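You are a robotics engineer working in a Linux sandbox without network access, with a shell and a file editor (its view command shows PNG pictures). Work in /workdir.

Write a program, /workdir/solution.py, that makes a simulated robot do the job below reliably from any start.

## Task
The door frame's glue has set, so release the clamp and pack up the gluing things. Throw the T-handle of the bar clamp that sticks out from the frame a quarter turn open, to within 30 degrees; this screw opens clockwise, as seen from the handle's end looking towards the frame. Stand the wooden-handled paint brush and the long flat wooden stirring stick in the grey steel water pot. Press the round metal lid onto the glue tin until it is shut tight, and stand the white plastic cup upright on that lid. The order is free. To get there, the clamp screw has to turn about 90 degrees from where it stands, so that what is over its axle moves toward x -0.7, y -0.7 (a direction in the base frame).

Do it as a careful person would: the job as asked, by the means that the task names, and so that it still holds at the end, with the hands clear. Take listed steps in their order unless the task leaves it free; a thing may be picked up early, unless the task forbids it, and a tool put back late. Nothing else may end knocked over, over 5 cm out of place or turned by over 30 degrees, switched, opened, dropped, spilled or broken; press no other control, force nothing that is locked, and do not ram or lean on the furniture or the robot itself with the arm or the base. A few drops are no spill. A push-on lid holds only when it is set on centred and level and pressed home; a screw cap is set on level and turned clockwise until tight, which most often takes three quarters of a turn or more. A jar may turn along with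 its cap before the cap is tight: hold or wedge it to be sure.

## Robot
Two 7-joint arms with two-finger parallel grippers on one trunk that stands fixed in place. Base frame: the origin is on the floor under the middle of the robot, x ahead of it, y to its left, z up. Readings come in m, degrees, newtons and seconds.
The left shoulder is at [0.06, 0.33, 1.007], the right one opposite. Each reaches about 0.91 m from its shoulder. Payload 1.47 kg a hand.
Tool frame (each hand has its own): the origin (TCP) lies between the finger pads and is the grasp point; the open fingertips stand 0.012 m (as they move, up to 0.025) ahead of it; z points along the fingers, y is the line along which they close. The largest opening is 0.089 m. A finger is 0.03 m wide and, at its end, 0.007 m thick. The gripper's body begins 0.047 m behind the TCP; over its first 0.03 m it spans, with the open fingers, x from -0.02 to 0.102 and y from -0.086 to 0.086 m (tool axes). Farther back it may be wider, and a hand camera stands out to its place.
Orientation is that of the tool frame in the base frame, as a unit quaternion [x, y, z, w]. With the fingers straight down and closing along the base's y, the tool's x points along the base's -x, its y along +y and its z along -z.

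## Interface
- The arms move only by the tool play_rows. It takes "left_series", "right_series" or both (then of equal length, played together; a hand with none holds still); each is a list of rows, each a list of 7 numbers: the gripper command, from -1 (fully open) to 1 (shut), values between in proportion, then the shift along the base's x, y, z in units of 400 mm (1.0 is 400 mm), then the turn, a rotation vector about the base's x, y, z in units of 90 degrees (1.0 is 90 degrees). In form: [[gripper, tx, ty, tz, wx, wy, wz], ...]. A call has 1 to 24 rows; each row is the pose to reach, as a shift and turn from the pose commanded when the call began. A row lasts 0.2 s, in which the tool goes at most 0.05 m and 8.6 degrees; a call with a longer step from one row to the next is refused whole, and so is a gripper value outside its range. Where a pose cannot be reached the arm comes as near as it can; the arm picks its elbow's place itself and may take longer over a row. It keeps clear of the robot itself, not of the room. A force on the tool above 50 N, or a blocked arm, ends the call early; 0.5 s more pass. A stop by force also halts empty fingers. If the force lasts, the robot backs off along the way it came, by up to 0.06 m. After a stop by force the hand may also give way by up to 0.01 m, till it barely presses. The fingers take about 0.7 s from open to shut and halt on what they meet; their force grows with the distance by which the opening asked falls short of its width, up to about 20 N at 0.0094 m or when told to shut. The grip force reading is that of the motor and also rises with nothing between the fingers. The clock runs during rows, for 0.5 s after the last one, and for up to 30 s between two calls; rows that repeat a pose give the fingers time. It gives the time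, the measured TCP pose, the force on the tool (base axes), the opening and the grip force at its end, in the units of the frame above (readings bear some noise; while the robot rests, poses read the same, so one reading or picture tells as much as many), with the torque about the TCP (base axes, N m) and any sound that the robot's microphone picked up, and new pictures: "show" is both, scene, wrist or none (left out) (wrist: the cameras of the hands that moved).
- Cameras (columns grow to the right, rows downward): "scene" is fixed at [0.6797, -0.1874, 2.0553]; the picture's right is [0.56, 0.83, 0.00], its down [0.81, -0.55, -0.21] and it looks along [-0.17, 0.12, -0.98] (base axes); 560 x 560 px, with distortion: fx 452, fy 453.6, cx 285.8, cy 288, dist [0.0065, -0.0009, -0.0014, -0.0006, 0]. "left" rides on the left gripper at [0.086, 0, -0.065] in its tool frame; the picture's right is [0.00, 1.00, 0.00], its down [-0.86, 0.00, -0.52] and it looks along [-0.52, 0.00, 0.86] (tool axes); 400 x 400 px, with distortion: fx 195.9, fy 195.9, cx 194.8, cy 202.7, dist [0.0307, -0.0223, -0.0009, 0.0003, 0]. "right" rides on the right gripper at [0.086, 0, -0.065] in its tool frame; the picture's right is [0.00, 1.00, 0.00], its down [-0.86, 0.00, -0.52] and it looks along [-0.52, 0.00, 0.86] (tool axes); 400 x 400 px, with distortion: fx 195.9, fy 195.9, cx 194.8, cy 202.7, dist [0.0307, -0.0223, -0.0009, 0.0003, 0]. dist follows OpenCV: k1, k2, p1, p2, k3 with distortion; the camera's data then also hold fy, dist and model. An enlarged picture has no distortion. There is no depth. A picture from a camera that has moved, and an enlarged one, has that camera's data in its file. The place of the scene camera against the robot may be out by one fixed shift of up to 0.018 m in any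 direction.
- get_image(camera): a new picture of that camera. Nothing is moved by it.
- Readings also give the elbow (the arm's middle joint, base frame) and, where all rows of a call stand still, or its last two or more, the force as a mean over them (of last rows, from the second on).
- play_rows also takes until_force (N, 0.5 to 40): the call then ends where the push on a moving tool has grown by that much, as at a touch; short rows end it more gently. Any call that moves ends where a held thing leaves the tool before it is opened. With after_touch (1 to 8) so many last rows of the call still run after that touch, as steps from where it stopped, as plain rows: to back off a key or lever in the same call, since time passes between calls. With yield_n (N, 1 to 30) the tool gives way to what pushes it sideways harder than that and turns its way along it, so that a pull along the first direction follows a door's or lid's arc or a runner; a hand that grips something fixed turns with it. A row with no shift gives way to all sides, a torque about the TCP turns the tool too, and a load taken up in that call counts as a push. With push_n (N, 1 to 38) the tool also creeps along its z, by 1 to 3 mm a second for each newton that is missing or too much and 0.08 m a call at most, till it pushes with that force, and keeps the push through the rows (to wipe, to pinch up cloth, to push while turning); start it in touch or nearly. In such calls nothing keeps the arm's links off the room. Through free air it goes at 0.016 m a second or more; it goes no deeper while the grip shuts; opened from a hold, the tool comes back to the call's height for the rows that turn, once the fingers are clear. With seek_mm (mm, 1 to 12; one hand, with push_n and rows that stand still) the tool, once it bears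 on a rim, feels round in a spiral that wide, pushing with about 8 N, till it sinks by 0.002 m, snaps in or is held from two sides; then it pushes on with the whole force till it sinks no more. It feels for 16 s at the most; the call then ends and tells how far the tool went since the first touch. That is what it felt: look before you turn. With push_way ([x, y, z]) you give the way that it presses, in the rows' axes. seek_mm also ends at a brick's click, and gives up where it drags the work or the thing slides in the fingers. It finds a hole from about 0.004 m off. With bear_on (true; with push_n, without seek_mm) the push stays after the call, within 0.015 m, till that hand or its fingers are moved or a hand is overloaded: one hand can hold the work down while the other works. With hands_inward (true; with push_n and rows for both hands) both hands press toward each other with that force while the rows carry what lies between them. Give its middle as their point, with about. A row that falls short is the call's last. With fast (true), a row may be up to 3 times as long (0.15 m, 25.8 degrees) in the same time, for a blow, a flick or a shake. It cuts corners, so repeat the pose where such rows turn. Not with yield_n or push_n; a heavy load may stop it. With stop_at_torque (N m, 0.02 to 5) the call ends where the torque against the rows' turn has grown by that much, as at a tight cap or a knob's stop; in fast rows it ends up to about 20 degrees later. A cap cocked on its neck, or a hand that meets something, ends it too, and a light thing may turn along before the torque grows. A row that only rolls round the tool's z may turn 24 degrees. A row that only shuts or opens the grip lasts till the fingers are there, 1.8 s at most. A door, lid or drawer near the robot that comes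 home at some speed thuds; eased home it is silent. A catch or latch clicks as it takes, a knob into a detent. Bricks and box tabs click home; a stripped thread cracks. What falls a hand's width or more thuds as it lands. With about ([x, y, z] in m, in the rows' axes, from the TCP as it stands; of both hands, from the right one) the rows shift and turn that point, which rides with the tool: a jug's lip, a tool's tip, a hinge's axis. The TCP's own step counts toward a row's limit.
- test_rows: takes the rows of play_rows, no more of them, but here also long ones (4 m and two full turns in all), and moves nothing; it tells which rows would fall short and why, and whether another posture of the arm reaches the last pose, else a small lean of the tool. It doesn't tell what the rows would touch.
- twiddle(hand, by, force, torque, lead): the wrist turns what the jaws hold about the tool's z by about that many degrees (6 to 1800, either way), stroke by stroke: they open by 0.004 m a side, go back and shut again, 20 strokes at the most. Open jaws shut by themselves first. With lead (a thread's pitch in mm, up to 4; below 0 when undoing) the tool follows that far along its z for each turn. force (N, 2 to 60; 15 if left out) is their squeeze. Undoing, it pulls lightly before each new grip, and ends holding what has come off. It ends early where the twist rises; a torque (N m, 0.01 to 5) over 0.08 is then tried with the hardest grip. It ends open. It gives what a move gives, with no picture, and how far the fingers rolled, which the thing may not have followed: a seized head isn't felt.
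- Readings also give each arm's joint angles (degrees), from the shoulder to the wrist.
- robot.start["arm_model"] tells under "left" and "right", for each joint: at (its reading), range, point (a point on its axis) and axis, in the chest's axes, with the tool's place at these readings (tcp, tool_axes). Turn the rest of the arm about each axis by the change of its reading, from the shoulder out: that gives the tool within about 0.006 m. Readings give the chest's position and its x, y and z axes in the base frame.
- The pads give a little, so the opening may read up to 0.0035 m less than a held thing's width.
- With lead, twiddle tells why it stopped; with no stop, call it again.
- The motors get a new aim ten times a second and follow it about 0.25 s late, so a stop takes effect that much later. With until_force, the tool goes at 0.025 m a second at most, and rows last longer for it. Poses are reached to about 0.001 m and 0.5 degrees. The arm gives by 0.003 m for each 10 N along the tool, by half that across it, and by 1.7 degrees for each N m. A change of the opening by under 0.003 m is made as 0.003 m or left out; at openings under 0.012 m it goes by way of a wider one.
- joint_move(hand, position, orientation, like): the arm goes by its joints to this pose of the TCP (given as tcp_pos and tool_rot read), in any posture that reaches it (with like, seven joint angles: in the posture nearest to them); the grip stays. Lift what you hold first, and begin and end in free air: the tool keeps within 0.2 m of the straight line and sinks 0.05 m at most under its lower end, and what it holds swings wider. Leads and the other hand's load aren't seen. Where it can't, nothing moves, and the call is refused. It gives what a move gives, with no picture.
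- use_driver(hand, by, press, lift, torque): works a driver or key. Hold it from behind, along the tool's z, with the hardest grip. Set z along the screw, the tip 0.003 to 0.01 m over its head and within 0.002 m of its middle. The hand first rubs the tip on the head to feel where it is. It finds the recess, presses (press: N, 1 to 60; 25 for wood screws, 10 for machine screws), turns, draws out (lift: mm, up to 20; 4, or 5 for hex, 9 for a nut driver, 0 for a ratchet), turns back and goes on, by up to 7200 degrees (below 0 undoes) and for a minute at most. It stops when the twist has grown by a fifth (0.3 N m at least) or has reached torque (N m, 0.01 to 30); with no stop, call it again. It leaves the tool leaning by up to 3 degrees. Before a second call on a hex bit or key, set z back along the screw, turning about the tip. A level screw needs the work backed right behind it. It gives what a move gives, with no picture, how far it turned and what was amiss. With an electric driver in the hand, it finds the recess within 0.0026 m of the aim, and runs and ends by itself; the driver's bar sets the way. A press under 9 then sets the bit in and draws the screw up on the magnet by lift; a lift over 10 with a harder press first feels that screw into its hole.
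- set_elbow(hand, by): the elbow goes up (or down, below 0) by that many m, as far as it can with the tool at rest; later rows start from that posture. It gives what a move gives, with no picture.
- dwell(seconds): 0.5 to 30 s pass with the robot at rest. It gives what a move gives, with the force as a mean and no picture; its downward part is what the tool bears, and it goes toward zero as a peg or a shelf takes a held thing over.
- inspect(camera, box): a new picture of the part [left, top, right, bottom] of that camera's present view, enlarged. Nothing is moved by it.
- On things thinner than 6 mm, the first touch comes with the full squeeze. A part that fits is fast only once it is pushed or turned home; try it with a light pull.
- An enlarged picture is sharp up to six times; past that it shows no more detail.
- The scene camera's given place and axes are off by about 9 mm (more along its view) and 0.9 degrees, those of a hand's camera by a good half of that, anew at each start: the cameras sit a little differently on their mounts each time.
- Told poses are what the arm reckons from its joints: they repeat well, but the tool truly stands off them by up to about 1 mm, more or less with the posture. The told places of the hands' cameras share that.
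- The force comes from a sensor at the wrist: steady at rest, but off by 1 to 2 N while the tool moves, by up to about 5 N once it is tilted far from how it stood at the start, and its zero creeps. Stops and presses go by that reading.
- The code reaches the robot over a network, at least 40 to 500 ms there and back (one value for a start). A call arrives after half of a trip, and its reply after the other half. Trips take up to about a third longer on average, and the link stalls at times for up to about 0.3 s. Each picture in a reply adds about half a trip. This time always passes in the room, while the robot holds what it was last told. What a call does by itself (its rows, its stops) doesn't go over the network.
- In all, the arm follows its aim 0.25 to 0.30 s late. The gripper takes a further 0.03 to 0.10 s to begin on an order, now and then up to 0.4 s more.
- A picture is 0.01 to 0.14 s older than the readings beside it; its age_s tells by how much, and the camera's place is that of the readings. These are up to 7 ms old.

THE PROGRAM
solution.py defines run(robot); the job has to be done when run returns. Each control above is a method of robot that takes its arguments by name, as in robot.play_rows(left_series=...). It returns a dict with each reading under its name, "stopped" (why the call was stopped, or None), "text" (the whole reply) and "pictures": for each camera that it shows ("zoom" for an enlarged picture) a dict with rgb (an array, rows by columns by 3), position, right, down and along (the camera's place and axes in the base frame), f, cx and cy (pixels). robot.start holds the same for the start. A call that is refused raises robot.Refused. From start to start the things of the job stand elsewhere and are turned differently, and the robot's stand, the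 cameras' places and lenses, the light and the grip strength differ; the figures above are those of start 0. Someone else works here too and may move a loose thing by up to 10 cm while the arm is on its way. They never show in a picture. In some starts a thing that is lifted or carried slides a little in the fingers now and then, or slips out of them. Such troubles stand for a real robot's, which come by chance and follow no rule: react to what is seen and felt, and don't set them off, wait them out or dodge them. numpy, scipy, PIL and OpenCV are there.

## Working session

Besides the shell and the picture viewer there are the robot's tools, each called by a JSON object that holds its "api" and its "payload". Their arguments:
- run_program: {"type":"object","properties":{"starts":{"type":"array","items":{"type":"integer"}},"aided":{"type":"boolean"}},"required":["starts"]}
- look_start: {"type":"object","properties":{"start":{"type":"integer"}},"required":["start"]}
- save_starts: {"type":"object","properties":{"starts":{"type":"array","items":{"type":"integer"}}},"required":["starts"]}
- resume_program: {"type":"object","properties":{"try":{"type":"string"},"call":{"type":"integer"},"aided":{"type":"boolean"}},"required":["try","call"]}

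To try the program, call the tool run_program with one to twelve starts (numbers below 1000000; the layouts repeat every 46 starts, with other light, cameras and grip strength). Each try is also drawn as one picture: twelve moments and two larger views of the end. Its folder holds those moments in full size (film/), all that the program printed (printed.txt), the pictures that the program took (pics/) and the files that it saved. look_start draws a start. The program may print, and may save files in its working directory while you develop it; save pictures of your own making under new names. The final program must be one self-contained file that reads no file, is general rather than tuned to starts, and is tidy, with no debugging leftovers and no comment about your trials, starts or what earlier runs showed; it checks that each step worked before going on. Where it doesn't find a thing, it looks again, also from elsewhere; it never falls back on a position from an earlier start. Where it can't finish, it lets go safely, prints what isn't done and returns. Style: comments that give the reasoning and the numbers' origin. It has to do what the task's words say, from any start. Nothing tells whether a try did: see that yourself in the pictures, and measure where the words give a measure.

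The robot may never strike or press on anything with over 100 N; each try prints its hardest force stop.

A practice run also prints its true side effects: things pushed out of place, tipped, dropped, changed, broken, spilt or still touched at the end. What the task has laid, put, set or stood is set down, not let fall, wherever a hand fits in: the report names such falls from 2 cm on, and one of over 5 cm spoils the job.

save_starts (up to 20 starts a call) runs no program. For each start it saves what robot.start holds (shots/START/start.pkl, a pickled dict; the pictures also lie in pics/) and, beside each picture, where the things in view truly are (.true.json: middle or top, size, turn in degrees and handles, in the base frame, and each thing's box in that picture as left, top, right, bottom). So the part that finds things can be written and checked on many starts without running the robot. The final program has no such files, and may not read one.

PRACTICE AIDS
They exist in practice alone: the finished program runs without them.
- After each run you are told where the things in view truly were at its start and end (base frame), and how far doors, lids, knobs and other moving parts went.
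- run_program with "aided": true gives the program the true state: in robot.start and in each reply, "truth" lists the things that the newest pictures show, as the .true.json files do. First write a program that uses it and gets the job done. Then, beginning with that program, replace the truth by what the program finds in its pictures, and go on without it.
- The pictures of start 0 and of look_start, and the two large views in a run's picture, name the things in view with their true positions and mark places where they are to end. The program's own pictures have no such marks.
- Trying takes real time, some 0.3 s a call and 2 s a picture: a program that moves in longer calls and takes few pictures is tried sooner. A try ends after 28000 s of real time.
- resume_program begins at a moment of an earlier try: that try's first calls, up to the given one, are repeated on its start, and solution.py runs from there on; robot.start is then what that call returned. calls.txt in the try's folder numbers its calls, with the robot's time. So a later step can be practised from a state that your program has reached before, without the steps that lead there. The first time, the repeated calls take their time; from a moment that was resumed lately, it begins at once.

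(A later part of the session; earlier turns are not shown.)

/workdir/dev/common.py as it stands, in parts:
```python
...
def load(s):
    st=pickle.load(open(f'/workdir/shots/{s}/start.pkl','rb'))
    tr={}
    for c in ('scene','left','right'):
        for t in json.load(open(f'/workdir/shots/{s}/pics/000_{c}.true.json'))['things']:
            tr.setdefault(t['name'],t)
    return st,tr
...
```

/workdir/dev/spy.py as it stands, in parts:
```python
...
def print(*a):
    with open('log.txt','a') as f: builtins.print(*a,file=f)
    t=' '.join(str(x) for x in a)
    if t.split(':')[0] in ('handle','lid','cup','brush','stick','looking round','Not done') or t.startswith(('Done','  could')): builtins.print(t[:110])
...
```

```bash
cd /workdir; sed -n 1,310p src/d1_see.py
```

```text
# ------------------------------------------------------------------- finding shapes in pictures

# Pictures are read as three logarithmic tones: lightness, red over green, and green over blue.
# Steps in these do not change with a camera's brightness or colour cast.  Each kind of edge is
# the weights that make a clear step from outside to inside count 1; EITHER ignores the sign.
LIGHTER, DARKER, WOOD, ORANGE, WHITE, EITHER = range(6)
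KINDS = np.array([[5, 0, 0], [-5, 0, 0], [2, 5, 4], [0, 10, 1], [2, -8, 0], [4, 10, 8]], np.float32)


def strength(kind, step):
    return np.sqrt(step ** 2 @ KINDS[kind] ** 2) if kind == EITHER else step @ KINDS[kind]


def edge(kind, corners, spacing, radius=0.0, half_height=0.0):
    """Pieces of an edge through the corners (x, y, z), which has the inside on its left.

    A rounded edge is given by its axis and radius, an upright side by its middle and half height.
    Each row holds a piece's place, direction, kind, radius and half height.
    """
    corners = np.array(corners, float)
    run = np.concatenate([[0.0], np.cumsum(np.linalg.norm(np.diff(corners, axis=0), axis=1))])
    cuts = np.linspace(0.0, run[-1], max(round(run[-1] / spacing), 1) + 1)
    ends = np.column_stack([np.interp(cuts, run, column) for column in corners.T])
    return np.hstack([(ends[1:] + ends[:-1]) / 2, unit(np.diff(ends, axis=0)),
                      np.tile([kind, radius, half_height], (len(ends) - 1, 1))])


def ring(kind, radius, count=48):
    return edge(kind, [radius * flat(azimuth) for azimuth in range(0, 361, 2)], 2 * np.pi * radius / count)


def mirrored(*edges):
    """The edges together with their mirror images in the thing's long axis."""
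    half = np.vstack(edges)
    return np.vstack([half, half * [1, -1, 1, -1, 1, -1, 1, 1, 1]])


def lying_cup():
    """The cup's sides along x, and the discs of its base and its rim, which are 0.03 and 0.039 in radius."""
    def short(x, y, way):
        return (np.array([x, y, 0.0]) + np.outer([-0.001, 0.001], way)) @ turn([0, CUP_SLOPE, 0])
    sides = [edge(WHITE, short(x, 0, [-1, 0, 0]), 1, 0.0354 + 0.12 * x) for x in np.linspace(-0.032, 0.032, 10)]
    discs = [edge(WHITE, short(0.038 * end, share * radius, [0, end, 0]), 1, 0.0, radius * np.sqrt(1 - share ** 2))
             for end, radius in ((-1, 0.03), (1, 0.039)) for share in np.linspace(0.1, 0.8, 5)]
    return mirrored(*sides, *discs)


@dataclass
class Shape:
    """A thing's outline in its own frame, as pieces of edges."""
    pieces: np.ndarray
    cell: float             # of the grid on which it is searched for
    symmetry: float         # it looks the same after a turn by this angle; 0 for a round thing
    sure: float             # a fit in which this share of the outline is seen is the thing
    shade: tuple = ()       # a kind of step, an inner and an outer circle (radius, height), and its limits there
    shown: float = 0.6      # with less than this share in view, the hidden rest counts against it
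    slope: float = 0.0      # its upright sides lean back by this angle

    @property
    def kinds(self):
        return self.pieces[:, 6].astype(int)

    @property
    def extent(self):
        return np.hypot(self.pieces[:, 0], self.pieces[:, 1]).max() + self.pieces[:, 7].max()

    def seen_from(self, eye):
        """The points of the outline as it appears from there, and their outward normals."""
        points, tangents, (radius, half_height) = self.pieces[:, :3], self.pieces[:, 3:6], self.pieces[:, 7:].T
        normals, up = np.cross(tangents, eye - points), turn([0, -self.slope, 0]) @ UP
        radius = radius * (1 + 0.5 * radius ** 2 / np.sum(normals ** 2, 1))     # from close by it looks thicker
        normals = unit(normals)
        return points + radius[:, None] * normals + np.outer(half_height * np.sign(normals @ up), up), normals


# The outlines' sizes are read off rectified, enlarged pictures of the things.
SHAPES = {
    # The frame's origin is the stile's outer corner; the rail joins 0.12 to 0.26 along it.
    "frame": Shape(np.vstack([
        edge(ORANGE, [(*corner, -0.0215) for corner in corners], 0.02, 0.0, 0.0215)
        for corners in ([(0.5, 0), (0, 0)], [(0, 0), (0, -0.06)],
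                        [(0.12, -0.16), (0.12, -0.45)], [(0.26, -0.45), (0.26, -0.15)],
                        [(0.28, -STILE_WIDTH), (0.5, -STILE_WIDTH)])]), 0.008, 360, 0.4),
    # The handle's origin is its hub: cross bar, its end, hub, the hub's two faces, screw.
    "handle": Shape(mirrored(
        edge(EITHER, [(0, 0.016, 0), (0, 0.073, 0)], 0.005, BAR_RADIUS),
        edge(EITHER, [(0, 0.073, 0), (0, 0.016, 0)], 0.005, BAR_RADIUS),
        edge(EITHER, [(0.004, BAR_HALF, 0), (-0.004, BAR_HALF, 0)], 0.002, 0.0, 0.004),
        edge(EITHER, [(0.018, 0, 0), (0.009, 0, 0)], 0.004, 0.011),
        edge(EITHER, [(-0.009, 0, 0), (-0.018, 0, 0)], 0.004, 0.011),
        edge(EITHER, [(-0.018, 0.007, 0), (-0.018, 0, 0)], 0.003, 0.0, 0.009),
        edge(EITHER, [(0.068, 0, 0), (0.024, 0, 0)], 0.008, 0.0055)), 0.0025, 360, 0.6),
    # Round things differ in the size of their rims, and in how light they are inside.
    "lid": Shape(np.vstack([ring(EITHER, LID_RADIUS), ring(DARKER, 0.045)]), 0.002, 0, 0.55,
                 (LIGHTER, (0.03, 0), (0.05, 0), -2.0, 2.5)),
    "tin": Shape(np.vstack([ring(DARKER, 0.048), ring(LIGHTER, 0.0595, 24)]), 0.002, 0, 0.55,
                 (DARKER, (0.035, 0), (0.05, 0), 1.5, np.inf)),
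    "cup": Shape(np.vstack([ring(DARKER, 0.0373), ring(LIGHTER, 0.039)]), 0.002, 0, 0.52,
                 (LIGHTER, (0.036, 0), (0.065, 0), -0.25, np.inf)),
    "pot": Shape(ring(DARKER, 0.0347), 0.0015, 0, 0.7, (DARKER, (0.028, 0), (0.055, 0), -0.5, np.inf)),
    # Wooden blocks have much the same outline as a fallen cup, but stand out by 1.3 at most, and it by 1.9.
    "fallen cup": Shape(lying_cup(), 0.003, 360, 0.7, (WHITE, (0.015, 0.03), (0.085, 0), 1.5, np.inf), 0.7, CUP_SLOPE),
    "upturned cup": Shape(ring(LIGHTER, 0.0316), 0.002, 0, 0.7, (WHITE, (0.015, 0), (0.085, 0), 1.5, np.inf)),
    # The brush: handle, the ferrule's two ends and its side, bristles.
    "brush": Shape(mirrored(
        edge(WOOD, [(x, y, -0.0085) for x, y in (
            (0.015, 0.0185), (0.003, 0.0168), (-0.012, 0.0113), (-0.022, 0.0066), (-0.032, 0.0045), (-0.042, 0.005),
            (-0.057, 0.0073), (-0.08, 0.0098), (-0.094, 0.009), (-0.105, 0.0055), (-0.109, 0.0))], 0.006, 0.006),
        edge(ORANGE, [(0.015, 0, -0.001), (0.015, 0.02, -0.001)], 0.006),
        edge(DARKER, [(0.052, 0.022, -0.001), (0.052, 0, -0.001)], 0.006),
        edge(EITHER, [(0.052, 0.0195, -0.0085), (0.016, 0.0195, -0.0085)], 0.009, 0.006),
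        edge(DARKER, [(0.106, 0.0215, -0.0085), (0.056, 0.021, -0.0085)], 0.01, 0.005)), 0.003, 360, 0.55),
    # On its narrow side the brush slopes by 6 degrees, to rest on its handle's end: bristles, handle
    # from the shoulder back, and the ferrule's two ends on top, which tell it from the stick.
    "fallen brush": Shape(mirrored(
        edge(DARKER, [(x, 0, 0.108 * x - 0.026) for x in (0.104, 0.056)], 0.006, 0.008, 0.02),
        *(edge(WOOD, [(x, 0, 0.108 * x - 0.026) for x in ends], 0.009, 0.0065, half_height) for ends, half_height in (
            ((0.012, 0.0), 0.015), ((0.0, -0.018), 0.009), ((-0.018, -0.06), 0.005), ((-0.06, -0.096), 0.009))),
        edge(ORANGE, [(0.015, 0, -0.0005), (0.015, 0.005, -0.0005)], 0.001),
        edge(DARKER, [(0.051, 0.005, 0.0035), (0.051, 0, 0.0035)], 0.001)), 0.003, 360, 0.6),
    # The stick tapers to a point.  Its sides may be lit or in shade, so their upper half is counted.
    "stick": Shape(mirrored(
        edge(WOOD, [(0.149, 0.001, -0.002), (0.144, 0.005, -0.002), (0.112, 0.0092, -0.002)], 0.005, 0.0, 0.002),
        edge(WOOD, [(0.112, 0.0092, -0.002), (-0.147, 0.0104, -0.002)], 0.009, 0.0, 0.002),
        edge(WOOD, [(-0.15, 0.006, -0.002), (-0.15, 0, -0.002)], 0.002, 0.0, 0.002)), 0.003, 180, 0.7),
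    # On its edge it rises above its origin, which stays where its face would be.
    "fallen stick": Shape(mirrored(
        edge(WOOD, [(0.147, 0.004, 0.0025), (0.12, 0.004, 0.0025)], 0.009, 0.0, 0.006),
        edge(WOOD, [(0.12, 0.004, 0.0025), (-0.147, 0.004, 0.0025)], 0.009, 0.0, 0.0095)), 0.003, 180, 0.7)}


def outlines(name, thing):
    """The shapes that a thing may show.  Whether the stick is on its edge is left for the fingers to tell."""
    if name == "stick":
        return [SHAPES["stick"], SHAPES["fallen stick"]]
    return [SHAPES[f"{thing.state} {name}".strip()]]


def best_fit(fits):
    return max(fits, key=lambda fit: fit[1])


def twist(amounts):
    """The pose that is a shift (m) and a turn (radians) away."""
    return pose(amounts[:3], Rotation.from_rotvec(amounts[3:]).as_matrix())


def onto(eye, point, height):
    """Where the line of sight through the point is at this height."""
    return eye + (point - eye) * (height - eye[..., 2:]) / (point - eye)[..., 2:]


def level_grid(centre, offsets):
    """Points on a level square around the centre: x grows with the columns, y with the rows."""
    return centre + np.stack(np.meshgrid(offsets, offsets, 0.0), -1)[:, :, 0]


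class Picture:
    """A picture with its camera, set right by what is known of the mount's error."""

    def __init__(self, camera, data, mount, balls=NO_LOAD):
        self.camera, self.balls = camera, balls
        self.told = pose(data["position"], np.column_stack([data["right"], data["down"], data["along"]]))
        self.set_right(mount)
        self.focus = np.array([data["f"], data.get("fy", data["f"])])
        self.middle = np.array([data["cx"], data["cy"]])
        self.distortion, self.size = data.get("dist", np.zeros(5)), len(data["rgb"])
        # The 10 keep the grain of dark parts from passing for colour.
        red, green, blue = np.log(data["rgb"].astype(np.float32) + 10).transpose(2, 0, 1)
        self.tones = np.dstack([(red + green + blue) / 3, red - green, green - blue])
        # What the robot's own parts (balls in the base frame) hide is unknown.
        pixels = np.stack(np.meshgrid(*[np.arange(self.size)] * 2), -1)
        rays = unit(np.dstack([(pixels - self.middle) / self.focus, np.ones(pixels.shape[:2])]))
        for centre, radius in zip((balls[:, :3] - self.eye) @ self.pose[:3, :3], balls[:, 3]):
            if np.linalg.norm(centre) > 1.5 * radius:
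                self.tones[rays @ centre > np.sqrt(centre @ centre - radius ** 2)] = np.nan

    def set_right(self, mount):
        self.pose = self.told @ twist(mount)
        self.eye = self.pose[:3, 3]

    def project(self, points):
        local = (points - self.eye) @ self.pose[:3, :3]
        x, y = np.moveaxis(local[..., :2] / np.maximum(local[..., 2:], 1e-3), -1, 0).clip(-1.6, 1.6)
        (k1, k2, p1, p2, k3), square = self.distortion, x * x + y * y
        grow = 1 + square * (k1 + square * (k2 + square * k3))
        bent = np.stack([x * grow + 2 * p1 * x * y + p2 * (square + 2 * x * x),
                         y * grow + 2 * p2 * x * y + p1 * (square + 2 * y * y)], -1)
        return bent * self.focus + self.middle

    def pixel_at(self, point):
        """The size of a pixel there."""
        return max((point - self.eye) @ self.pose[:3, 2], 0.05) / self.focus[0]

    def tones_at(self, points):
        """The tones at a two-dimensional array of points; NaN where they are out of view."""
        return cv2.remap(self.tones, self.project(points).astype(np.float32), None, cv2.INTER_LINEAR,
                         borderValue=(np.nan,) * 3)

    def plan(self, centre, cells, cell):
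        """The level plane around the centre as a map, so many cells each way."""
        tones = self.tones_at(level_grid(centre, (np.arange(-2 * cells, 2 * cells + 2) - 0.5) * cell / 2))
        return cv2.resize(tones, None, fx=0.5, fy=0.5, interpolation=cv2.INTER_AREA)

    def search(self, shape, centre, reach, azimuths, count, allowed=None):
        """The likeliest places for the shape to lie, within reach of the centre and at its height.

        allowed(places) tells where it can be at all.  Of equal places the more central one wins.
        """
        cells, margin = int(reach / shape.cell), int(shape.extent / shape.cell) + 2
        plan = self.plan(centre, cells + margin, shape.cell)
        slope_y, slope_x = (2 * slope for slope in np.gradient(plan, axis=(0, 1)))

        @lru_cache(None)
        def edges(kind, azimuth):
            """How much each cell looks like an edge that faces that way; one out of view is a third."""
            cos, sin, _ = flat(azimuth).astype(np.float32)
            clear = (strength(kind, -slope_x * cos - slope_y * sin)
                     - 0.7 * np.abs(strength(kind, slope_x * sin - slope_y * cos))).clip(0, 1)
            clear = np.nan_to_num(clear, nan=0.3).astype(np.float32)
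            return (clear + cv2.dilate(clear, np.ones((3, 3)))) / 2

        size = 2 * cells + 1
        scores = np.zeros((len(azimuths), size, size), np.float32)
        for score, azimuth in zip(scores, azimuths):
            axes = turn(azimuth * UP)
            points, normals = (each @ axes.T for each in shape.seen_from((self.eye - centre) @ axes))
            indices = np.round(onto(self.eye - centre, points, 0.0) / shape.cell).astype(int) + margin
            for kind, (x, y, _), normal in zip(shape.kinds, indices, normals):
                x, y = np.clip([x, y], 0, 2 * margin)
                score += edges(kind, 15 * round(bearing(normal) / 15))[y:y + size, x:x + size]
        places, found = level_grid(centre, np.arange(-cells, cells + 1) * shape.cell), []
        best = scores.max(0) * (1 - 0.1 * np.linalg.norm(places - centre, axis=-1))
        if allowed:
            best *= allowed(places)
        while len(found) < count and best.max() > 0:
            y, x = np.unravel_index(best.argmax(), best.shape)
            found.append(Thing(places[y, x], azimuths[scores[:, y, x].argmax()]))
            cv2.circle(best, (int(x), int(y)), int(0.3 * margin) + 1, 0, -1)
        return found

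    def fit(self, shape, guess, freedom, reach):
        """Move the shape from the guess onto the picture's edges, which are sought within reach.

        Each row of freedom is a likely error of the guess, as a twist in the shape's frame.
        Returns the pose, and the share of the outline that is seen there.
        """
        amounts, pixel = np.zeros(len(freedom)), max(self.pixel_at(guess[:3, 3]), 0.0005)
        fine = max(pixel, 0.0008)       # the outlines are no truer than this
        for reach in (max(reach, 3 * fine), 3 * fine):
            placed = guess @ twist(amounts @ freedom)
            points, normals = shape.seen_from(apply(np.linalg.inv(placed), self.eye[None])[0])
            offsets = np.arange(-int(4 * reach / pixel) - 4, int(4 * reach / pixel) + 5) * pixel / 4
            lines = points[:, None] + offsets[:, None] * normals[:, None]
            tones = np.mean([self.tones_at(apply(placed, lines + aside * fine * shape.pieces[:, None, 3:6]))
                             for aside in (-2, -1, 0, 1, 2)], 0)
            steps = np.array([strength(kind, line[:-8] - line[8:]) for kind, line in zip(shape.kinds, tones)])
            known = np.isfinite(steps)
            steps, offsets = np.nan_to_num(steps), offsets[4:-4]
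            # The logarithm would shift an edge toward its dark side, so it is undone to place it.
            plain = steps * np.nan_to_num(np.exp((tones[:, :-8, 0] + tones[:, 8:, 0]) / 2))
            peaks = steps.clip(0, 1) * (plain >= cv2.dilate(plain, np.ones((1, 9))))
            peaks[:, [0, -1]] = 0
            # Each piece is drawn to the peaks in a window that narrows as the pieces come to agree.
            rates, before = np.hstack([normals, np.cross(points, normals)]) @ freedom.T, amounts
            for window in np.geomspace(reach / 2, 0.7 * fine, 12):
                misses = offsets - (rates @ (amounts - before))[:, None]
                pulls = peaks ** 2 * np.exp(-0.5 * (misses / window) ** 2)
                trust = 1 / (pulls.sum(1) + 0.2) / window ** 2
                amounts = amounts + np.linalg.solve(
                    rates.T * (trust * pulls.sum(1)) @ rates + np.eye(len(amounts)),
                    rates.T @ (trust * (pulls * misses).sum(1)) - amounts)
        seen = (peaks * np.exp(-0.5 * (misses / fine) ** 4)).max(1)
        in_view = (known | (np.abs(misses) > fine)).all(1)
        return guess @ twist(amounts @ freedom), seen[in_view].sum() / max(in_view.sum(), shape.shown * len(seen))

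    def fit_lying(self, shape, thing):
        """Fit a thing that lies at a known height; the camera may be a little nearer or farther."""
        sight = (thing.place - self.eye) @ thing.pose[:3, :3]
        freedom = np.diag([0.01, 0.01, 0.0, 0.0, 0.0, 0.05 * bool(shape.symmetry)])
        freedom[2, :3] = 0.003 * unit(sight) + 0.015 * sight
        placed, score = self.fit(shape, thing.pose, freedom, 2.5 * shape.cell)
        if shape.shade:
            kind, *circles, low, high = shape.shade
            circles = [[radius * flat(azimuth) + height * UP for azimuth in range(0, 360, 10)]
                       for radius, height in circles]
            steps = strength(kind, np.subtract(*self.tones_at(apply(placed, np.array(circles)))))
            score *= np.isfinite(steps).any() and low < np.nanmedian(steps) < high
        azimuth = thing.azimuth + wrap(bearing(placed[:3, 0]) - thing.azimuth)
        return replace(thing, place=onto(self.eye, placed[:3, 3], thing.place[2]), azimuth=azimuth), score

    def fit_stick(self, shape, thing):
        """The stick's long sides fit anywhere along it, so its ends are sought in the tones on its line.

        Something light beside it can mislead this, so the guess competes.  Either end may be the pointed one.
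        """
        thing, runs = self.fit_lying(shape, thing)[0], np.arange(-0.3, 0.3, 0.002)
        line = thing.place + np.outer(runs, thing.along)
        left, middle, right = self.tones_at(np.array([line + aside * thing.across for aside in (0.02, 0.0, -0.02)]))
        # It has to stand out from both sides; from one alone, the bench does so beside a gap between boards.
        wood = np.minimum(strength(WOOD, middle - left), strength(WOOD, middle - right))
        wood = np.nan_to_num(wood.clip(0, 1) - 0.5)
        covered = np.convolve(wood, np.ones(round(shape.extent / 0.001)), "same")
        place = line[np.argmax(covered - 20 * np.abs(runs))]        # with both ends hidden it stays put
        return best_fit(self.fit_lying(shape, Thing(middle, thing.azimuth + flip))
                        for middle, flip in product((place, thing.place), (0, 180)))
```

```bash
cd /workdir; python3 - <<'E'
import pickle,cv2,numpy as np,glob
d=pickle.load(open('runs/049_start531/L318_scene_picture_survey.pkl','rb'))
a=cv2.cvtColor(d['pic']['rgb'],cv2.COLOR_RGB2BGR)
print(d['things'])
fs=sorted(glob.glob('runs/047_start1078/pics/*_scene.png'))
b=cv2.imread(fs[-1]); print(fs[-1])
cv2.imwrite('viz/a.png',cv2.resize(np.hstack([a,b]),None,fx=1.4,fy=1.4))
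E
```

```text
{'frame': (array([ 0.38195166, -0.47398601,  0.843     ]), np.float64(-0.025471833285081402)), 'handle': (array([ 0.57934729, -0.06434658,  0.824     ]), np.float64(-89.95510501838226)), 'cup': (array([ 0.25743279, -0.63264544,  1.017     ]), np.float64(0.0)), 'lid': (array([ 0.25694213, -0.63292388,  0.942     ]), 0.0), 'tin': (array([ 0.25673584, -0.63282027,  0.938     ]), np.float64(0.0)), 'pot': (array([ 0.06687472, -0.53990797,  0.895     ]), np.float64(0.0)), 'brush': (array([ 0.06704619, -0.53946571,  0.895     ]), 20), 'stick': (array([ 0.26209998, -0.91421974,  0.808     ]), np.float64(64.57698049239005))}
runs/047_start1078/pics/333_scene.png
```

View /workdir/viz/a.png

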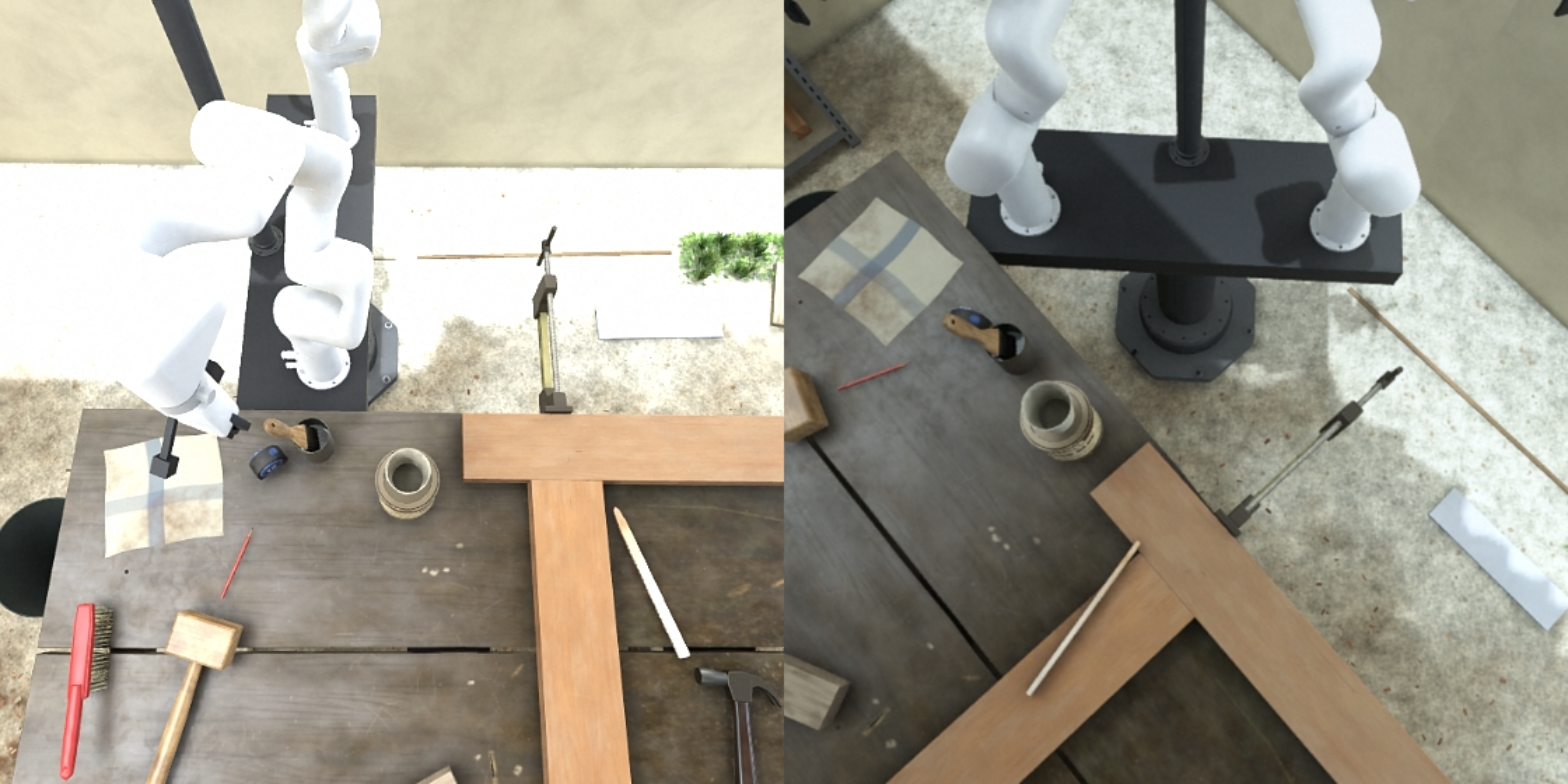

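```bash
cd /workdir; sed -n 1,240p src/b_plan.py
```

```text
# ------------------------------------------------------------------------- models for planning

@dataclass
class Solid:
    """An upright prism from the floor to its top; in plan, a rectangle grown by a radius."""
    centre: np.ndarray
    top: float
    radius: float = 0.0
    azimuth: float = 0.0
    halves: tuple = (0.0, 0.0)

    def distance(self, points):
        x, y = points[..., 0] - self.centre[0], points[..., 1] - self.centre[1]
        cos, sin, _ = flat(self.azimuth)
        along = np.maximum(np.abs(x * cos + y * sin) - self.halves[0], 0.0)
        across = np.maximum(np.abs(y * cos - x * sin) - self.halves[1], 0.0)
        side = np.maximum(np.hypot(along, across) - self.radius, 0.0)
        return np.hypot(side, np.maximum(points[..., 2] - self.top, 0.0))


NO_LOAD = np.zeros((0, 4))
LINK_RADII = [0.07, 0.06, 0.06, 0.06, 0.06, 0.05, 0.05]     # elbow, four along the forearm, two at the wrist
# Balls (x, y, z, radius in the tool frame) that cover the gripper's body, camera and flange, sized
# from the robot's specification and its outline in the scene camera.
HAND_BALLS = np.array([
    [0, 0, -0.067, 0.022], [0, 0.03, -0.067, 0.022], [0, -0.03, -0.067, 0.022],
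    [0, 0.02, -0.115, 0.038], [0, -0.02, -0.115, 0.038], [-0.03, 0, -0.1, 0.032],
    [0.085, 0, -0.076, 0.028], [0.055, 0, -0.1, 0.028],
    [0, 0, -0.165, 0.042], [0, 0, -0.21, 0.042], [0, 0, -0.25, 0.048]])


def finger_balls(opening):
    """Balls that cover both fingers, from the tips back to the knuckles."""
    tip, pad = tip_ahead(opening), opening / 2
    one = np.array([[0.009, pad + 0.004, tip - 0.006, 0.007], [-0.009, pad + 0.004, tip - 0.006, 0.007],
                    [0, pad + 0.006, tip - 0.025, 0.015], [0, pad + 0.018, tip - 0.048, 0.017],
                    [0, 0.041 + 0.32 * opening, -0.047, 0.018]])
    return np.vstack([one, one * [1, -1, 1, 1]])


class Chain:
    """One arm's kinematics, from the model that the robot tells.  Works on stacks of postures."""
    LEVER = 0.25        # a turn of the tool weighs as much as its shift at about the hand's length

    def __init__(self, start, side):
        model = start["arm_model"][side]
        chest = pose(np.array(start["chest position"]), np.array(start["chest axes"]).T)
        self.told_at = np.array(model["at"])
        self.low, self.high = np.array(model["range"]).T
        self.points = apply(chest, np.array(model["point"]))
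        self.axes = unit(np.array(model["axis"]) @ chest[:3, :3].T)
        self.tool = chest @ pose(np.array(model["tcp"]), np.array(model["tool_axes"]).T)
        self.shoulder = self.points[0]

    def forward(self, posture):
        """The tool's pose, and each joint's place and axis."""
        change = np.radians(posture - self.told_at)[..., None, None]
        axes, shift = np.eye(3) + 0 * change[..., 0, :, :], 0 * posture[..., :3]
        joint_places, joint_axes = [], []
        for joint, (point, axis) in enumerate(zip(self.points, self.axes)):
            joint_places.append(axes @ point + shift)
            joint_axes.append(axes @ axis)
            cross, angle = np.cross(np.eye(3), axis), change[..., joint, :, :]
            axes = axes @ (np.eye(3) + np.sin(angle) * cross + (1 - np.cos(angle)) * (cross @ cross))
            shift = joint_places[-1] - axes @ point
        return pose(shift, axes) @ self.tool, np.stack(joint_places, -2), np.stack(joint_axes, -2)

    def solve(self, posture, goal, rounds, pull):
        """Damped least squares toward the goal poses; gives the postures and what they miss by.

        Like the robot's own controller it takes the least joint motion, with a pull that
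        untwists the upper arm (third joint) and so keeps the elbow up.
        """
        for count in range(rounds + 1):
            tool, places, axes = self.forward(posture)
            swing = Rotation.from_matrix(goal[:, :3, :3] @ np.swapaxes(tool[:, :3, :3], 1, 2))
            miss = np.hstack([goal[:, :3, 3] - tool[:, :3, 3], self.LEVER * swing.as_rotvec()])
            if count == rounds:
                return posture, np.linalg.norm(miss, axis=1)
            rates = np.concatenate([np.cross(axes, tool[:, None, :3, 3] - places), self.LEVER * axes], 2)
            wish = np.zeros_like(posture)
            wish[:, 2] = -pull * np.radians(posture[:, 2]) * (count < rounds - 2)
            miss -= np.einsum("nj,njk->nk", wish, rates)
            normal = np.swapaxes(rates, 1, 2) @ rates + 1e-4 * np.eye(6)
            step = np.degrees(wish + (rates @ np.linalg.solve(normal, miss[..., None]))[..., 0])
            posture = posture + step / np.maximum(np.abs(step).max(1, keepdims=True) / 25.0, 1.0)

    def postures_for(self, goals):
        """Elbow-up postures that reach the poses, with the index of the pose that each is for."""
        wrists = np.array([[0, 70], [0, -50], [90, 70], [-90, 70], [175, 70]])      # joints 5 and 6
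        index = np.repeat(np.arange(len(goals)), len(wrists))
        goals = goals[index]
        outward = goals[:, :3, 3] - self.LEVER * goals[:, :3, 2] - self.shoulder
        seeds = np.tile([0.0, 10.0, 0.0, 70.0, 0.0, 0.0, 0.0], (len(goals), 1))
        seeds[:, 0] = np.degrees(np.arctan2(outward[:, 1], outward[:, 0])) * self.axes[0, 2]
        seeds[:, 4:6] = np.tile(wrists, (len(goals) // len(wrists), 1))
        postures, miss = self.solve(seeds, goals, 24, 0.3)
        postures = wrap(postures)
        good = np.flatnonzero((miss < 0.001) & (self.leeway(postures) > 5.0))
        # Several seeds end in the same posture: keep one of each.
        kinds = np.column_stack([index[good], np.round(postures[good] / 20.0)])
        good = good[np.unique(kinds, axis=0, return_index=True)[1]]
        return postures[good], index[good]

    def leeway(self, posture):
        """Degrees to the nearest joint limit.  The elbow is straight at 23; 33 counts as a limit."""
        margin = np.minimum(posture - self.low, self.high - posture).min(-1)
        return np.minimum(margin, posture[..., 3] - 33.0)

    def balls(self, posture, opening, load=NO_LOAD):
        """Centres and radii of balls that cover elbow, forearm, wrist, hand, fingers and load."""
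        tool, places, axes = self.forward(posture)
        elbow, wrist, roll = places[..., 3:4, :], places[..., 5:6, :], axes[..., 4:5, :]
        forearm = unit(roll * np.sum(roll * (elbow - wrist), -1, keepdims=True))
        balls = np.vstack([HAND_BALLS, finger_balls(opening), load])
        centres = [elbow, wrist + forearm * np.array([[0.08], [0.16], [0.24], [0.31]]),
                   wrist + axes[..., 5:6, :] * np.array([[0.04], [-0.04]]), apply(tool, balls[:, :3])]
        return np.concatenate(centres, -2), np.concatenate([LINK_RADII, balls[:, 3]])

    def clearance(self, posture, solids, opening, load=NO_LOAD, touched=()):
        """The narrowest gap between the moving arm and the room, or its own trunk and upper arm.

        Fingers and load may meet the solids that are named as touched.
        """
        centres, radii = self.balls(posture, opening, load)
        elbow, hand, fingers = centres[..., :1, :], len(LINK_RADII), len(LINK_RADII) + len(HAND_BALLS)
        gap = np.full(posture.shape[:-1], 1.0)
        for name, solid in solids.items():
            end = fingers if name in touched else None
            gap = np.minimum(gap, (solid.distance(centres[..., :end, :]) - radii[:end]).min(-1))
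        trunk = Solid(self.shoulder, self.shoulder[2], 0.01)
        gap = np.minimum(gap, (trunk.distance(centres[..., 1:, :]) - radii[1:]).min(-1) - 0.075)
        for share in (0.35, 0.7, 1.0):
            middle = self.shoulder + share * (elbow - self.shoulder)
            own = np.linalg.norm(centres[..., hand:, :] - middle, axis=-1) - radii[hand:]
            gap = np.minimum(gap, own.min(-1) - 0.08)
        return gap


@dataclass
class Way:
    """One way to do a piece of work: tool poses that are joined by straight moves."""
    poses: list
    cost: float = 0.0
    load: np.ndarray = field(default_factory=lambda: NO_LOAD)     # balls in the tool frame
    note: object = None             # whatever the step needs to know about this way
    arm: object = None              # filled in by the planner, like the posture at the first pose
    posture: np.ndarray = None


def rate_ways(arm, ways, solids, opening, touched=(), posture=None):
    """The ways that this arm can go, cheapest first; each pays for tight gaps and joint limits.

    All ways have the same number of poses and the same load.  With a posture given they all begin
    from it, else from any posture that reaches their first pose.
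    """
    chain, paths = arm.chain, np.array([way.poses for way in ways])
    if posture is None:
        starts, index = chain.postures_for(paths[:, 0])
    else:
        starts, index = np.tile(posture, (len(ways), 1)), np.arange(len(ways))
    now, gap, leeway = starts, np.ones(len(starts)), np.full(len(starts), 90.0)
    haste = np.zeros(len(starts))
    path = [paths[:, 0]]
    for leg in range(1, paths.shape[1]):
        path += between(paths[:, leg - 1], paths[:, leg], 0.03, 12.0)
    for goals in path:
        if not len(index):
            return []
        new, miss = chain.solve(now, goals[index], 3, 0.02)
        haste = np.maximum(haste, np.abs(new - now).max(1))
        leeway = np.minimum(leeway, chain.leeway(new))
        gap = np.minimum(gap, chain.clearance(new, solids, opening, ways[0].load, touched))
        # A joint that has to swing over 30 degrees in one short step is at a singular posture.
        good = (miss < 0.002) & (leeway > 5.0) & (gap > 0.003) & (haste < 30.0)
        starts, index, now = starts[good], index[good], new[good]
        gap, leeway, haste = gap[good], leeway[good], haste[good]
    costs = (4.0 * np.maximum(1 - gap / 0.04, 0) ** 2 + 3.0 * np.maximum(1 - leeway / 35.0, 0) ** 2
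             + np.maximum(haste / 15.0 - 1, 0) + np.abs(starts - arm.posture).sum(1) / 600.0)
    rated = [replace(ways[i], cost=ways[i].cost + cost, arm=arm, posture=start)
             for i, cost, start in zip(index, costs, starts)]
    return sorted(rated, key=lambda way: way.cost)


def hazard(tracks, solids):
    """How far a load travels, for tracks of its points (routes x steps x points x 3).

    A stretch counts the more, the worse it would be to lose the load there: high up, past the
    bench's edge, or within 0.1 m of being over some other thing.
    """
    middles = tracks[:, 1:].mean(2)
    room = np.min([solid.distance(middles * [1, 1, 0]) for name, solid in solids.items() if name != "bench"], 0)
    outside = (solids["bench"].distance(tracks[:, 1:] * [1, 1, 0]) > 0).mean(2)
    weights = 1.0 + 10.0 * (middles[..., 2] - BENCH) + 40.0 * np.maximum(0.1 - room, 0) + 10.0 * outside
    return (weights * np.linalg.norm(np.diff(tracks, axis=1), axis=-1).mean(2)).sum(1)


def joint_route(arm, goal, solids):
    """Postures that lead to the goal on straight joint moves, well clear of the room.

    The direct move is tried first, then detours with the shoulder, elbow and wrist bent otherwise.
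    With a load, the route is then varied again and again to make it a safer way to carry.
    """
    chain, start, chance = arm.chain, arm.posture, np.random.default_rng(0)
    ends = chain.clearance(np.array([start, goal]), solids, arm.opening, arm.load)
    shares = np.linspace(0.0, 1.0, 13)[1:, None]

    def bends(count, spread):
        return spread * chance.normal(size=(count, 2, 7)) * [15, 15, 0, 20, 15, 25, 15]

    def best_of(vias):
        """The cheapest clear route by any of these pairs of postures, or None."""
        routes = np.array([[start, *pair, goal] for pair in vias])
        samples = (routes[:, :-1, None] + shares * np.diff(routes, axis=1)[:, :, None]).reshape(len(vias), -1, 7)
        # 4 cm are asked for; near its ends a route need only be as clear as the ends themselves.
        off = [np.abs(samples - end).max(-1) for end in (start, goal)]
        asked = np.minimum(0.04, np.minimum(*(gap - 0.003 + 0.001 * far for gap, far in zip(ends, off))))
        gaps = chain.clearance(samples, solids, arm.opening, arm.load)
        clear, costs = (gaps >= asked).all(1), np.linalg.norm(np.diff(routes, axis=1), axis=2).sum(1) / 200.0
        if len(arm.load):       # it may hang a little otherwise than is thought, so twice that gap is welcome
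            costs += hazard(apply(chain.forward(samples)[0], arm.load[:, :3]), solids)
            costs += 30.0 * np.maximum(0.08 - gaps, 0).mean(1)
        return vias[clear][costs[clear].argmin()] if clear.any() else None

    best = best_of(np.linspace(start, goal, 4)[None, 1:3])
    if best is not None and not len(arm.load):
        return [goal]
    for spread, count in ((0.5, 60), (1.0, 120), (1.6, 200)):
        if best is None:
            along = np.sort(chance.uniform(-0.3, 1.3, size=(count, 2, 1)).clip(0, 1), axis=1)
            vias = start + along * (goal - start) + bends(count, spread) + spread * np.array([0, -20, 0, 0, 0, 0, 0])
            best = best_of(vias.clip(chain.low + 8, chain.high - 25))
    if best is None:
        return None
    for spread in np.geomspace(1.0, 0.2, 8) if len(arm.load) else ():
        vias = best + bends(80, spread)
        best = best_of(np.concatenate([[best], vias[(chain.leeway(vias) > 15.0).all(1)]]))
    return [*best, goal]
```

```bash
cd /workdir; cat src/c_arm.py; cat dev/expo.py; cat dev/all.sh; cat dev/mkresume.py
```

```text
# ------------------------------------------------------------------------------ moving an arm

class Arm:
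    """One arm: its newest readings, and moves that raise Trouble unless they go as told."""

    def __init__(self, robot, side):
        self.robot, self.side, self.chain = robot, side, Chain(robot.start, side)
        self.read(robot.start)
        self.aim, self.opening = self.pose, FULL_OPEN      # what was last commanded
        self.load = NO_LOAD
        self.taken = None       # while it carries something: the way to put that back
        self.parked = False

    def read(self, reply):
        def reading(name):
            return np.array(reply[f"{self.side}_{name}"])
        self.pose = pose(reading("tcp_pos"), Rotation.from_quat(reading("tool_rot")).as_matrix())
        self.posture, self.force = reading("joint angles"), reading("ft_force")
        self.width, self.text = float(reading("gripper_width")), reply["text"]

    @property
    def place(self):
        return self.pose[:3, 3]

    def holds(self):
        """Whether something keeps the fingers from shutting as told; empty ones get there to 0.3 mm."""
        return self.width > self.opening + 0.0012

    def rows(self, poses):
        """Poses as the robot's rows: shifts in units of 0.4 m and turns in units of 90 degrees."""
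        poses = np.array(poses)
        shifts = (poses[:, :3, 3] - self.aim[:3, 3]) / 0.4
        turns = Rotation.from_matrix(poses[:, :3, :3] @ self.aim[:3, :3].T).as_rotvec(degrees=True) / 90
        grip = np.full(len(poses), 1.0 - 2.0 * self.opening / FULL_OPEN)
        return {f"{self.side}_series": np.column_stack([grip, shifts, turns]).tolist()}

    def play(self, poses, retries=3, **options):
        """Play the poses, 24 to a call.  Tells whether a touch that was asked for ended them."""
        self.parked = False
        for first in range(0, len(poses), 24):
            chunk = poses[first:first + 24]
            try:
                reply = self.robot.play_rows(**self.rows(chunk), **options)
            except self.robot.Refused as refusal:
                raise Trouble(f"{self.side} arm: {refusal}") from None
            self.read(reply)
            stopped = reply["stopped"] or ("a pose was out of reach" if "out of reach" in self.text else "")
            self.aim = self.pose if stopped else chunk[-1]      # the robot goes on from where it got
            if "as much as was asked" in stopped:
                return True
            if "left the tool" in stopped and not self.taken and retries:
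                # Fingertips that rest on a thing can pass for a grip; nothing has been lost.
                nearest = first + np.argmin([np.abs(each - self.pose).sum() for each in chunk])
                return self.play(self.path([poses[nearest]], 0.02) + poses[nearest + 1:], retries - 1, **options)
            if stopped:
                raise Trouble(f"{self.side} arm: {stopped}")
        return False

    def path(self, goals, step):
        """Rows' poses through the goals; they turn by 7.5 degrees at most, where 8.6 are allowed."""
        poses = [self.aim]
        for goal in goals:
            poses += between(poses[-1], goal, step, 7.5)
        return poses[1:]

    def can_go(self, goals):
        """The robot's own word on whether it reaches these poses, one after the other."""
        self.aim = self.pose
        try:
            return not goals or "fall short" not in self.robot.test_rows(**self.rows(goals))["text"]
        except self.robot.Refused:
            return False

    def move(self, *goals, step=0.04):
        """Straight moves through free air.  There the reading is the truer place to start from."""
        self.aim = self.pose
        self.play(self.path(goals, step) + [goals[-1]])

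    def push(self, *goals, step=0.005):
        """Slow moves in contact, where the arm gives and its aim lies beyond the reading."""
        self.play(self.path(goals, step) + [goals[-1]] * 2)

    def feel(self, goal, force, step=0.004):
        """Creep toward the goal; tells whether the tool met something on the way."""
        self.aim = self.pose
        return self.play(self.path([goal], step), until_force=force)

    def grip(self, opening):
        """Set the fingers; the second row gives them time to settle."""
        self.opening = opening
        self.play([self.aim] * 2)

    def jump(self, line, like):
        """Go to the line's end by a joint move; tells whether the robot agreed to it."""
        try:
            reply = self.robot.joint_move(
                hand=self.side, position=line[-1][:3, 3].tolist(), like=like.tolist(),
                orientation=Rotation.from_matrix(line[-1][:3, :3]).as_quat().tolist())
        except self.robot.Refused:
            return False
        self.read(reply)
        self.aim, self.parked = self.pose, False
        if reply["stopped"]:
            raise Trouble(f"{self.side} arm: {reply['stopped']}")
        return True

    def lead(self, line):
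        """Lead the tool along the line at 0.15 m a second or less; tells whether the robot agreed to it."""
        agreed = self.can_go(line)
        if agreed:
            self.move(*line, step=0.03)
        return agreed

    def swing(self, posture, goal):
        """Change to the posture in pieces, so that the tool keeps to the planned line.

        A joint move is quick, but would fling a thing that slips; so a load is led if it can be.
        The robot then picks the elbow's place itself, which a joint move on the spot puts right.
        """
        pieces = int(np.abs(posture - self.posture)[:7 if self.taken else 6].max() / 65.0) + 1
        for like in np.linspace(self.posture, posture, pieces + 1)[1:]:
            line = list(self.chain.forward(np.linspace(self.posture, like, 13)[1:])[0])
            if goal is not None and np.allclose(like, posture):
                line[-1] = goal
            if self.taken and self.lead(line):
                if np.abs(like - self.posture).max() > 15.0:
                    self.jump(line, like)
            elif not (self.jump(line, like) or self.lead(line)):
                raise NoRoute(f"the {self.side} arm cannot change to that posture")

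    def travel(self, posture, solids, goal=None):
        """Go to the posture (and exactly to the tool pose, if one is given) around the solids."""
        route = joint_route(self, posture, solids)
        if route is None:
            raise NoRoute(f"no clear route for the {self.side} arm")
        for via in route[:-1]:
            self.swing(via, None)
        self.swing(posture, goal)
"""where does the load travel on the carried routes? expo.py starts..."""
import sys; sys.path.insert(0,'/workdir/dev')
import fake
from fake import *
rec=[]
_sw=FArm.swing
def sw(s,q,goal):
    if s.taken and len(s.load):
        T=s.chain.forward(np.linspace(s.posture,q,25))[0]
        rec.append(apply(T,s.load[:,:3]))
    _sw(s,q,goal)
FArm.swing=sw
_bg=FJob.begin
out=[]
def bg(s,*a,**k):
    rec.clear(); w=_bg(s,*a,**k)
    if rec:
        P=np.concatenate(rec); c=P.mean(1); fr=s.things['frame']
        u=(c-fr.place)@fr.along; v=(c-fr.place)@fr.across
        d=np.r_[0,np.linalg.norm(np.diff(c,axis=0),axis=1)]
        far=np.array([apart(x,w.arm.chain.shoulder) for x in c])
        out.append('[n%d L%.2f/%.2f low %.2f frame %.2f off %.2f far %.2f]'%(len(rec),d.sum(),np.linalg.norm(c[-1]-c[0]),P[...,2].min(1).max(),d[(u>0.02)&(v<0)].sum(),d[v>0].sum(),far.max()))
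    return w
FJob.begin=bg
for s in map(int,sys.argv[1:]):
    out.clear(); r=fake(s); print(s,r.split()[1],' '.join(out),flush=True)
export OMP_NUM_THREADS=1 OPENBLAS_NUM_THREADS=1
(python3 dev/fake.py $(seq 0 2 45) > /tmp/f0.txt &  python3 dev/fake.py $(seq 1 2 45) > /tmp/f1.txt; wait); sort -n /tmp/f0.txt /tmp/f1.txt | sed 's/0\.0\([,)]\)/0\1/g; s/r://g; s/,)/)/g' > /tmp/fall.txt
# usage: mkresume.py PKL done,names -> /tmp/resume.py (dev extra presetting the Job state)
import sys,pickle,numpy as np
sys.path.insert(0,'/workdir/dev')
from data import load
d=pickle.load(open(sys.argv[1],'rb')); st=load(0)[0]
def L(x): return {k:L(v) for k,v in x.items()} if isinstance(x,dict) else np.array(x).tolist()
open('/tmp/resume.py','w').write('''
_ST=%r
_TH=%r
_MO=%r
_run2=run
def run(robot):
    for k,v in _ST.items(): robot.start.setdefault(k,v)
    _run2(robot)
_init2=Job.__init__
def _j2(s,robot):
    _init2(s,robot); s.things.update({k:Thing(np.array(p),a) for k,(p,a) in _TH.items()}); s.eyes.mounts={k:np.array(v) for k,v in _MO.items()}; s.done|=set(%r)
Job.__init__=_j2
Job.calibrate=lambda s:None
'''%({k:L(st[k]) for k in ('arm_model','chest position','chest axes')},{k:(p.tolist(),float(a)) for k,(p,a) in d['things'].items()},L(d['mounts']),sys.argv[2].split(',')))
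if 'brush' in sys.argv[2]:
    open('/tmp/resume.py','a').write('''
_init3=Job.__init__
def _j3(s,robot):
    _init3(s,robot); s.pot_side=s.things['brush'].azimuth; s.before['brush']=None
Job.__init__=_j3
_st3=Eyes.stands
Eyes.stands=lambda s,name,*a: True if name=='brush' else _st3(s,name,*a)
''')
```

```bash
cd /workdir; cat dev/drop2.py; sed -n 296,316p runs/049_start531/calls.txt | cut -c1-200; python3 dev/expo.py 25; sed -n 1,200p dev/fake.py | head -120
```

```text
# dev only: lets a carried rod fall now and then, to see where it lands and whether it is found again
_left={'brush':2,'stick':2}; _now=[None]; _rng=[None]
_pick=Job.pick_rod
def _p(s,name,styles):
    if _rng[0] is None: _rng[0]=np.random.default_rng(int(s.things['pot'].place[0]*1e5))
    r=_pick(s,name,styles)
    if _left[name]>0: _now[0]=[name,int(_rng[0].integers(4,24))]
    return r
Job.pick_rod=_p
_play=Arm.play
def _pl(s,poses,retries=3,**o):
    if _now[0] and s.taken and not o:
        name,k=_now[0]
        if k<len(poses) and k<20:
            _now[0]=None; _left[name]-=1; chunk=poses[:k+3]; rows=s.rows(chunk); key=s.side+'_series'
            for r in rows[key][k:]: r[0]=-0.2
            rep=s.robot.play_rows(**rows); s.read(rep); s.aim=s.pose; s.taken_=s.taken
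            t=s.taken; s.taken=None; s.grip(0.05); s.grip(0.0); s.taken=t
            tr=s.robot.raw.get('paint brush' if name=='brush' else 'stirring stick')
            print('DROP',name,'hand',s.place.round(2),'->',tr['centre'],tr['tilt'],tr['yaw'])
            raise Trouble('test drop')
        _now[0][1]=max(k-len(poses),0)
    elif not s.taken: _now[0]=None
    return _play(s,poses,retries,**o)
Arm.play=_pl
296 374.7 s get_image
297 376.1 s play_rows
298 377.4 s play_rows
299 379.0 s play_rows
300 380.1 s play_rows
301 381.6 s play_rows
302 383.4 s play_rows
303 385.1 s play_rows
304 385.3 s get_image
305 386.4 s test_rows
306 390.0 s play_rows
307 391.4 s joint_move
308 391.6 s test_rows
309 393.5 s play_rows
310 394.6 s play_rows
311 396.0 s play_rows
312 397.1 s play_rows
313 398.6 s play_rows
314 400.0 s play_rows
315 401.7 s play_rows
316 404.1 s joint_move
25 ok [n3 L0.24/0.17 low 0.96 frame 0.00 off 0.00 far 0.39] [n3 L0.91/0.41 low 0.96 frame 0.00 off 0.00 far 0.84]
"""Kinematic stand-in for the robot: checks the planning on all layouts offline."""
import sys,time,io,contextlib; sys.path.insert(0,'/workdir/dev')
from lib import *
exec(open('/workdir/src/e_job.py').read())
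CL=[(-0.405,-0.087),(-0.461,-0.311),(-0.52,-0.456)]
class Eyes(Eyes):
    def picture(s,arm=None): return None
    def follow(s,*a): return True
    def find(s,*a): return True
    def moved(s,name): return False
    def calibrate(s): pass
    def look(s,arm,name):
        if name=='lid' and s.things['lid'].place[2]>0.94 and apart(s.things['lid'].place,s.things['tin'].place)<0.01: s.things['lid']=Thing(at_height(s.things['tin'].place,0.943))
        return s.things[name]
    def bar_angle(s,arm):
        s.k=getattr(s,'k',0)+1; return 0 if s.k==1 else 90
    def in_hand(s,arm,name,held,end): return held
class FArm(Arm):
    def play(s,poses,**kw):
        s.parked=False
        for T in poses:
            q,m=s.chain.solve(s.posture[None],T[None],3,0.02); s.posture=q[0]
            if m[0]>0.003 or s.chain.leeway(q[0])<0: raise Trouble('fake: short %.3f %s'%(m[0],q[0].round()))
        s.pose=s.aim=poses[-1]; s.text='snap'; return False
    def can_go(s,g): return True
    def grip(s,o):
        s.opening=o; s.width={0.0:s.robot.expect,CUP_GRIP:0.075,CUP_GRIP-0.005:0.07}.get(o,o)
    def swing(s,q,goal):
        s.robot.swing+=np.abs(q-s.posture).max(); s.posture=q; s.pose=s.aim=s.chain.forward(q)[0] if goal is None else goal; s.parked=False
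Arm=FArm
class FJob(Job):
    def attempt(s,name,*actions):
        for a in actions: a()
        return True
    def survey(s):
        for arm in s.arms: s.park(arm)
        class Sc: tones_at=lambda l: l
        s.scene=Sc
        if not s.things:
            tr=s.eyes.robot.tr; s.things.update(true_things(tr)); s.eyes.robot.edit(s.things)
            fr=s.things['frame']; at=lambda a,b: fr.place+a*fr.along+b*fr.across
            s.clutter=[Solid(at(*CL[0]),0.865,0.04),Solid(at(*CL[1]),0.81,0.007,fr.azimuth+70,(0.06,0.004)),Solid(at(*CL[2]),0.865,0.007,fr.azimuth+165,(0.06,0.035))]
    def land(s,arm,goal,slack,force=2):
        arm.move(goal); return 0.0
    def begin(s,ways,*a,**k):
        w=super().begin(ways,*a,**k)
        s._laid=w.poses[min(1,len(w.poses)-1)]
        s.log.append('%s:%.1f%s'%(w.arm.side[0],w.cost,str(tuple(round(float(x),2) if abs(x)<1 else int(x) for x in np.atleast_1d(w.note))).replace(' ','') if w.note is not None and not isinstance(w.note,Thing) else '')); return w
    def pick_rod(s,name,st):
        s.eyes.robot.expect=0.025 if name=='brush' else 0.02; s.log.append(name); return super().pick_rod(name,st)
    def lay_rod_anew(s,name,st,spots):
        s.log.append('RELAY'); super().lay_rod_anew(name,st,spots)
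        fr=s._laid@s._held; s.things[name]=Thing(at_height(fr[:3,3],s.things[name].place[2]),bearing(fr[:3,0]))
    def ways_onto_bench(s,name,held,spots):
        s._held=held; return super().ways_onto_bench(name,held,spots)
    def calibrate(s): s.log=[]
    def drag(s,name,*a):
        if name!='lid': s.log.append('DRAG-'+name)
        return super().drag(name,*a)
def fake(s,edit=lambda things:None):
    st,tr=load(s)
    class R: start=st; expect=0.007; swing=0; Refused=KeyError
    R.tr=tr; R.edit=edit; j=FJob(R); j.log=[]; t=time.time()
    try:
        with contextlib.redirect_stdout(io.StringIO()): j.work()
        res='ok' if len(j.done)==5 else 'FAIL '+str(j.done)
    except Trouble as e: res='FAIL '+str(e)
    return ' '.join([str(s),res,'%.0fs'%(time.time()-t),str(int(R.swing))]+j.log)
if __name__=='__main__':
  for s in [int(a) for a in sys.argv[1:]] or range(46): print(fake(s),flush=True)
```

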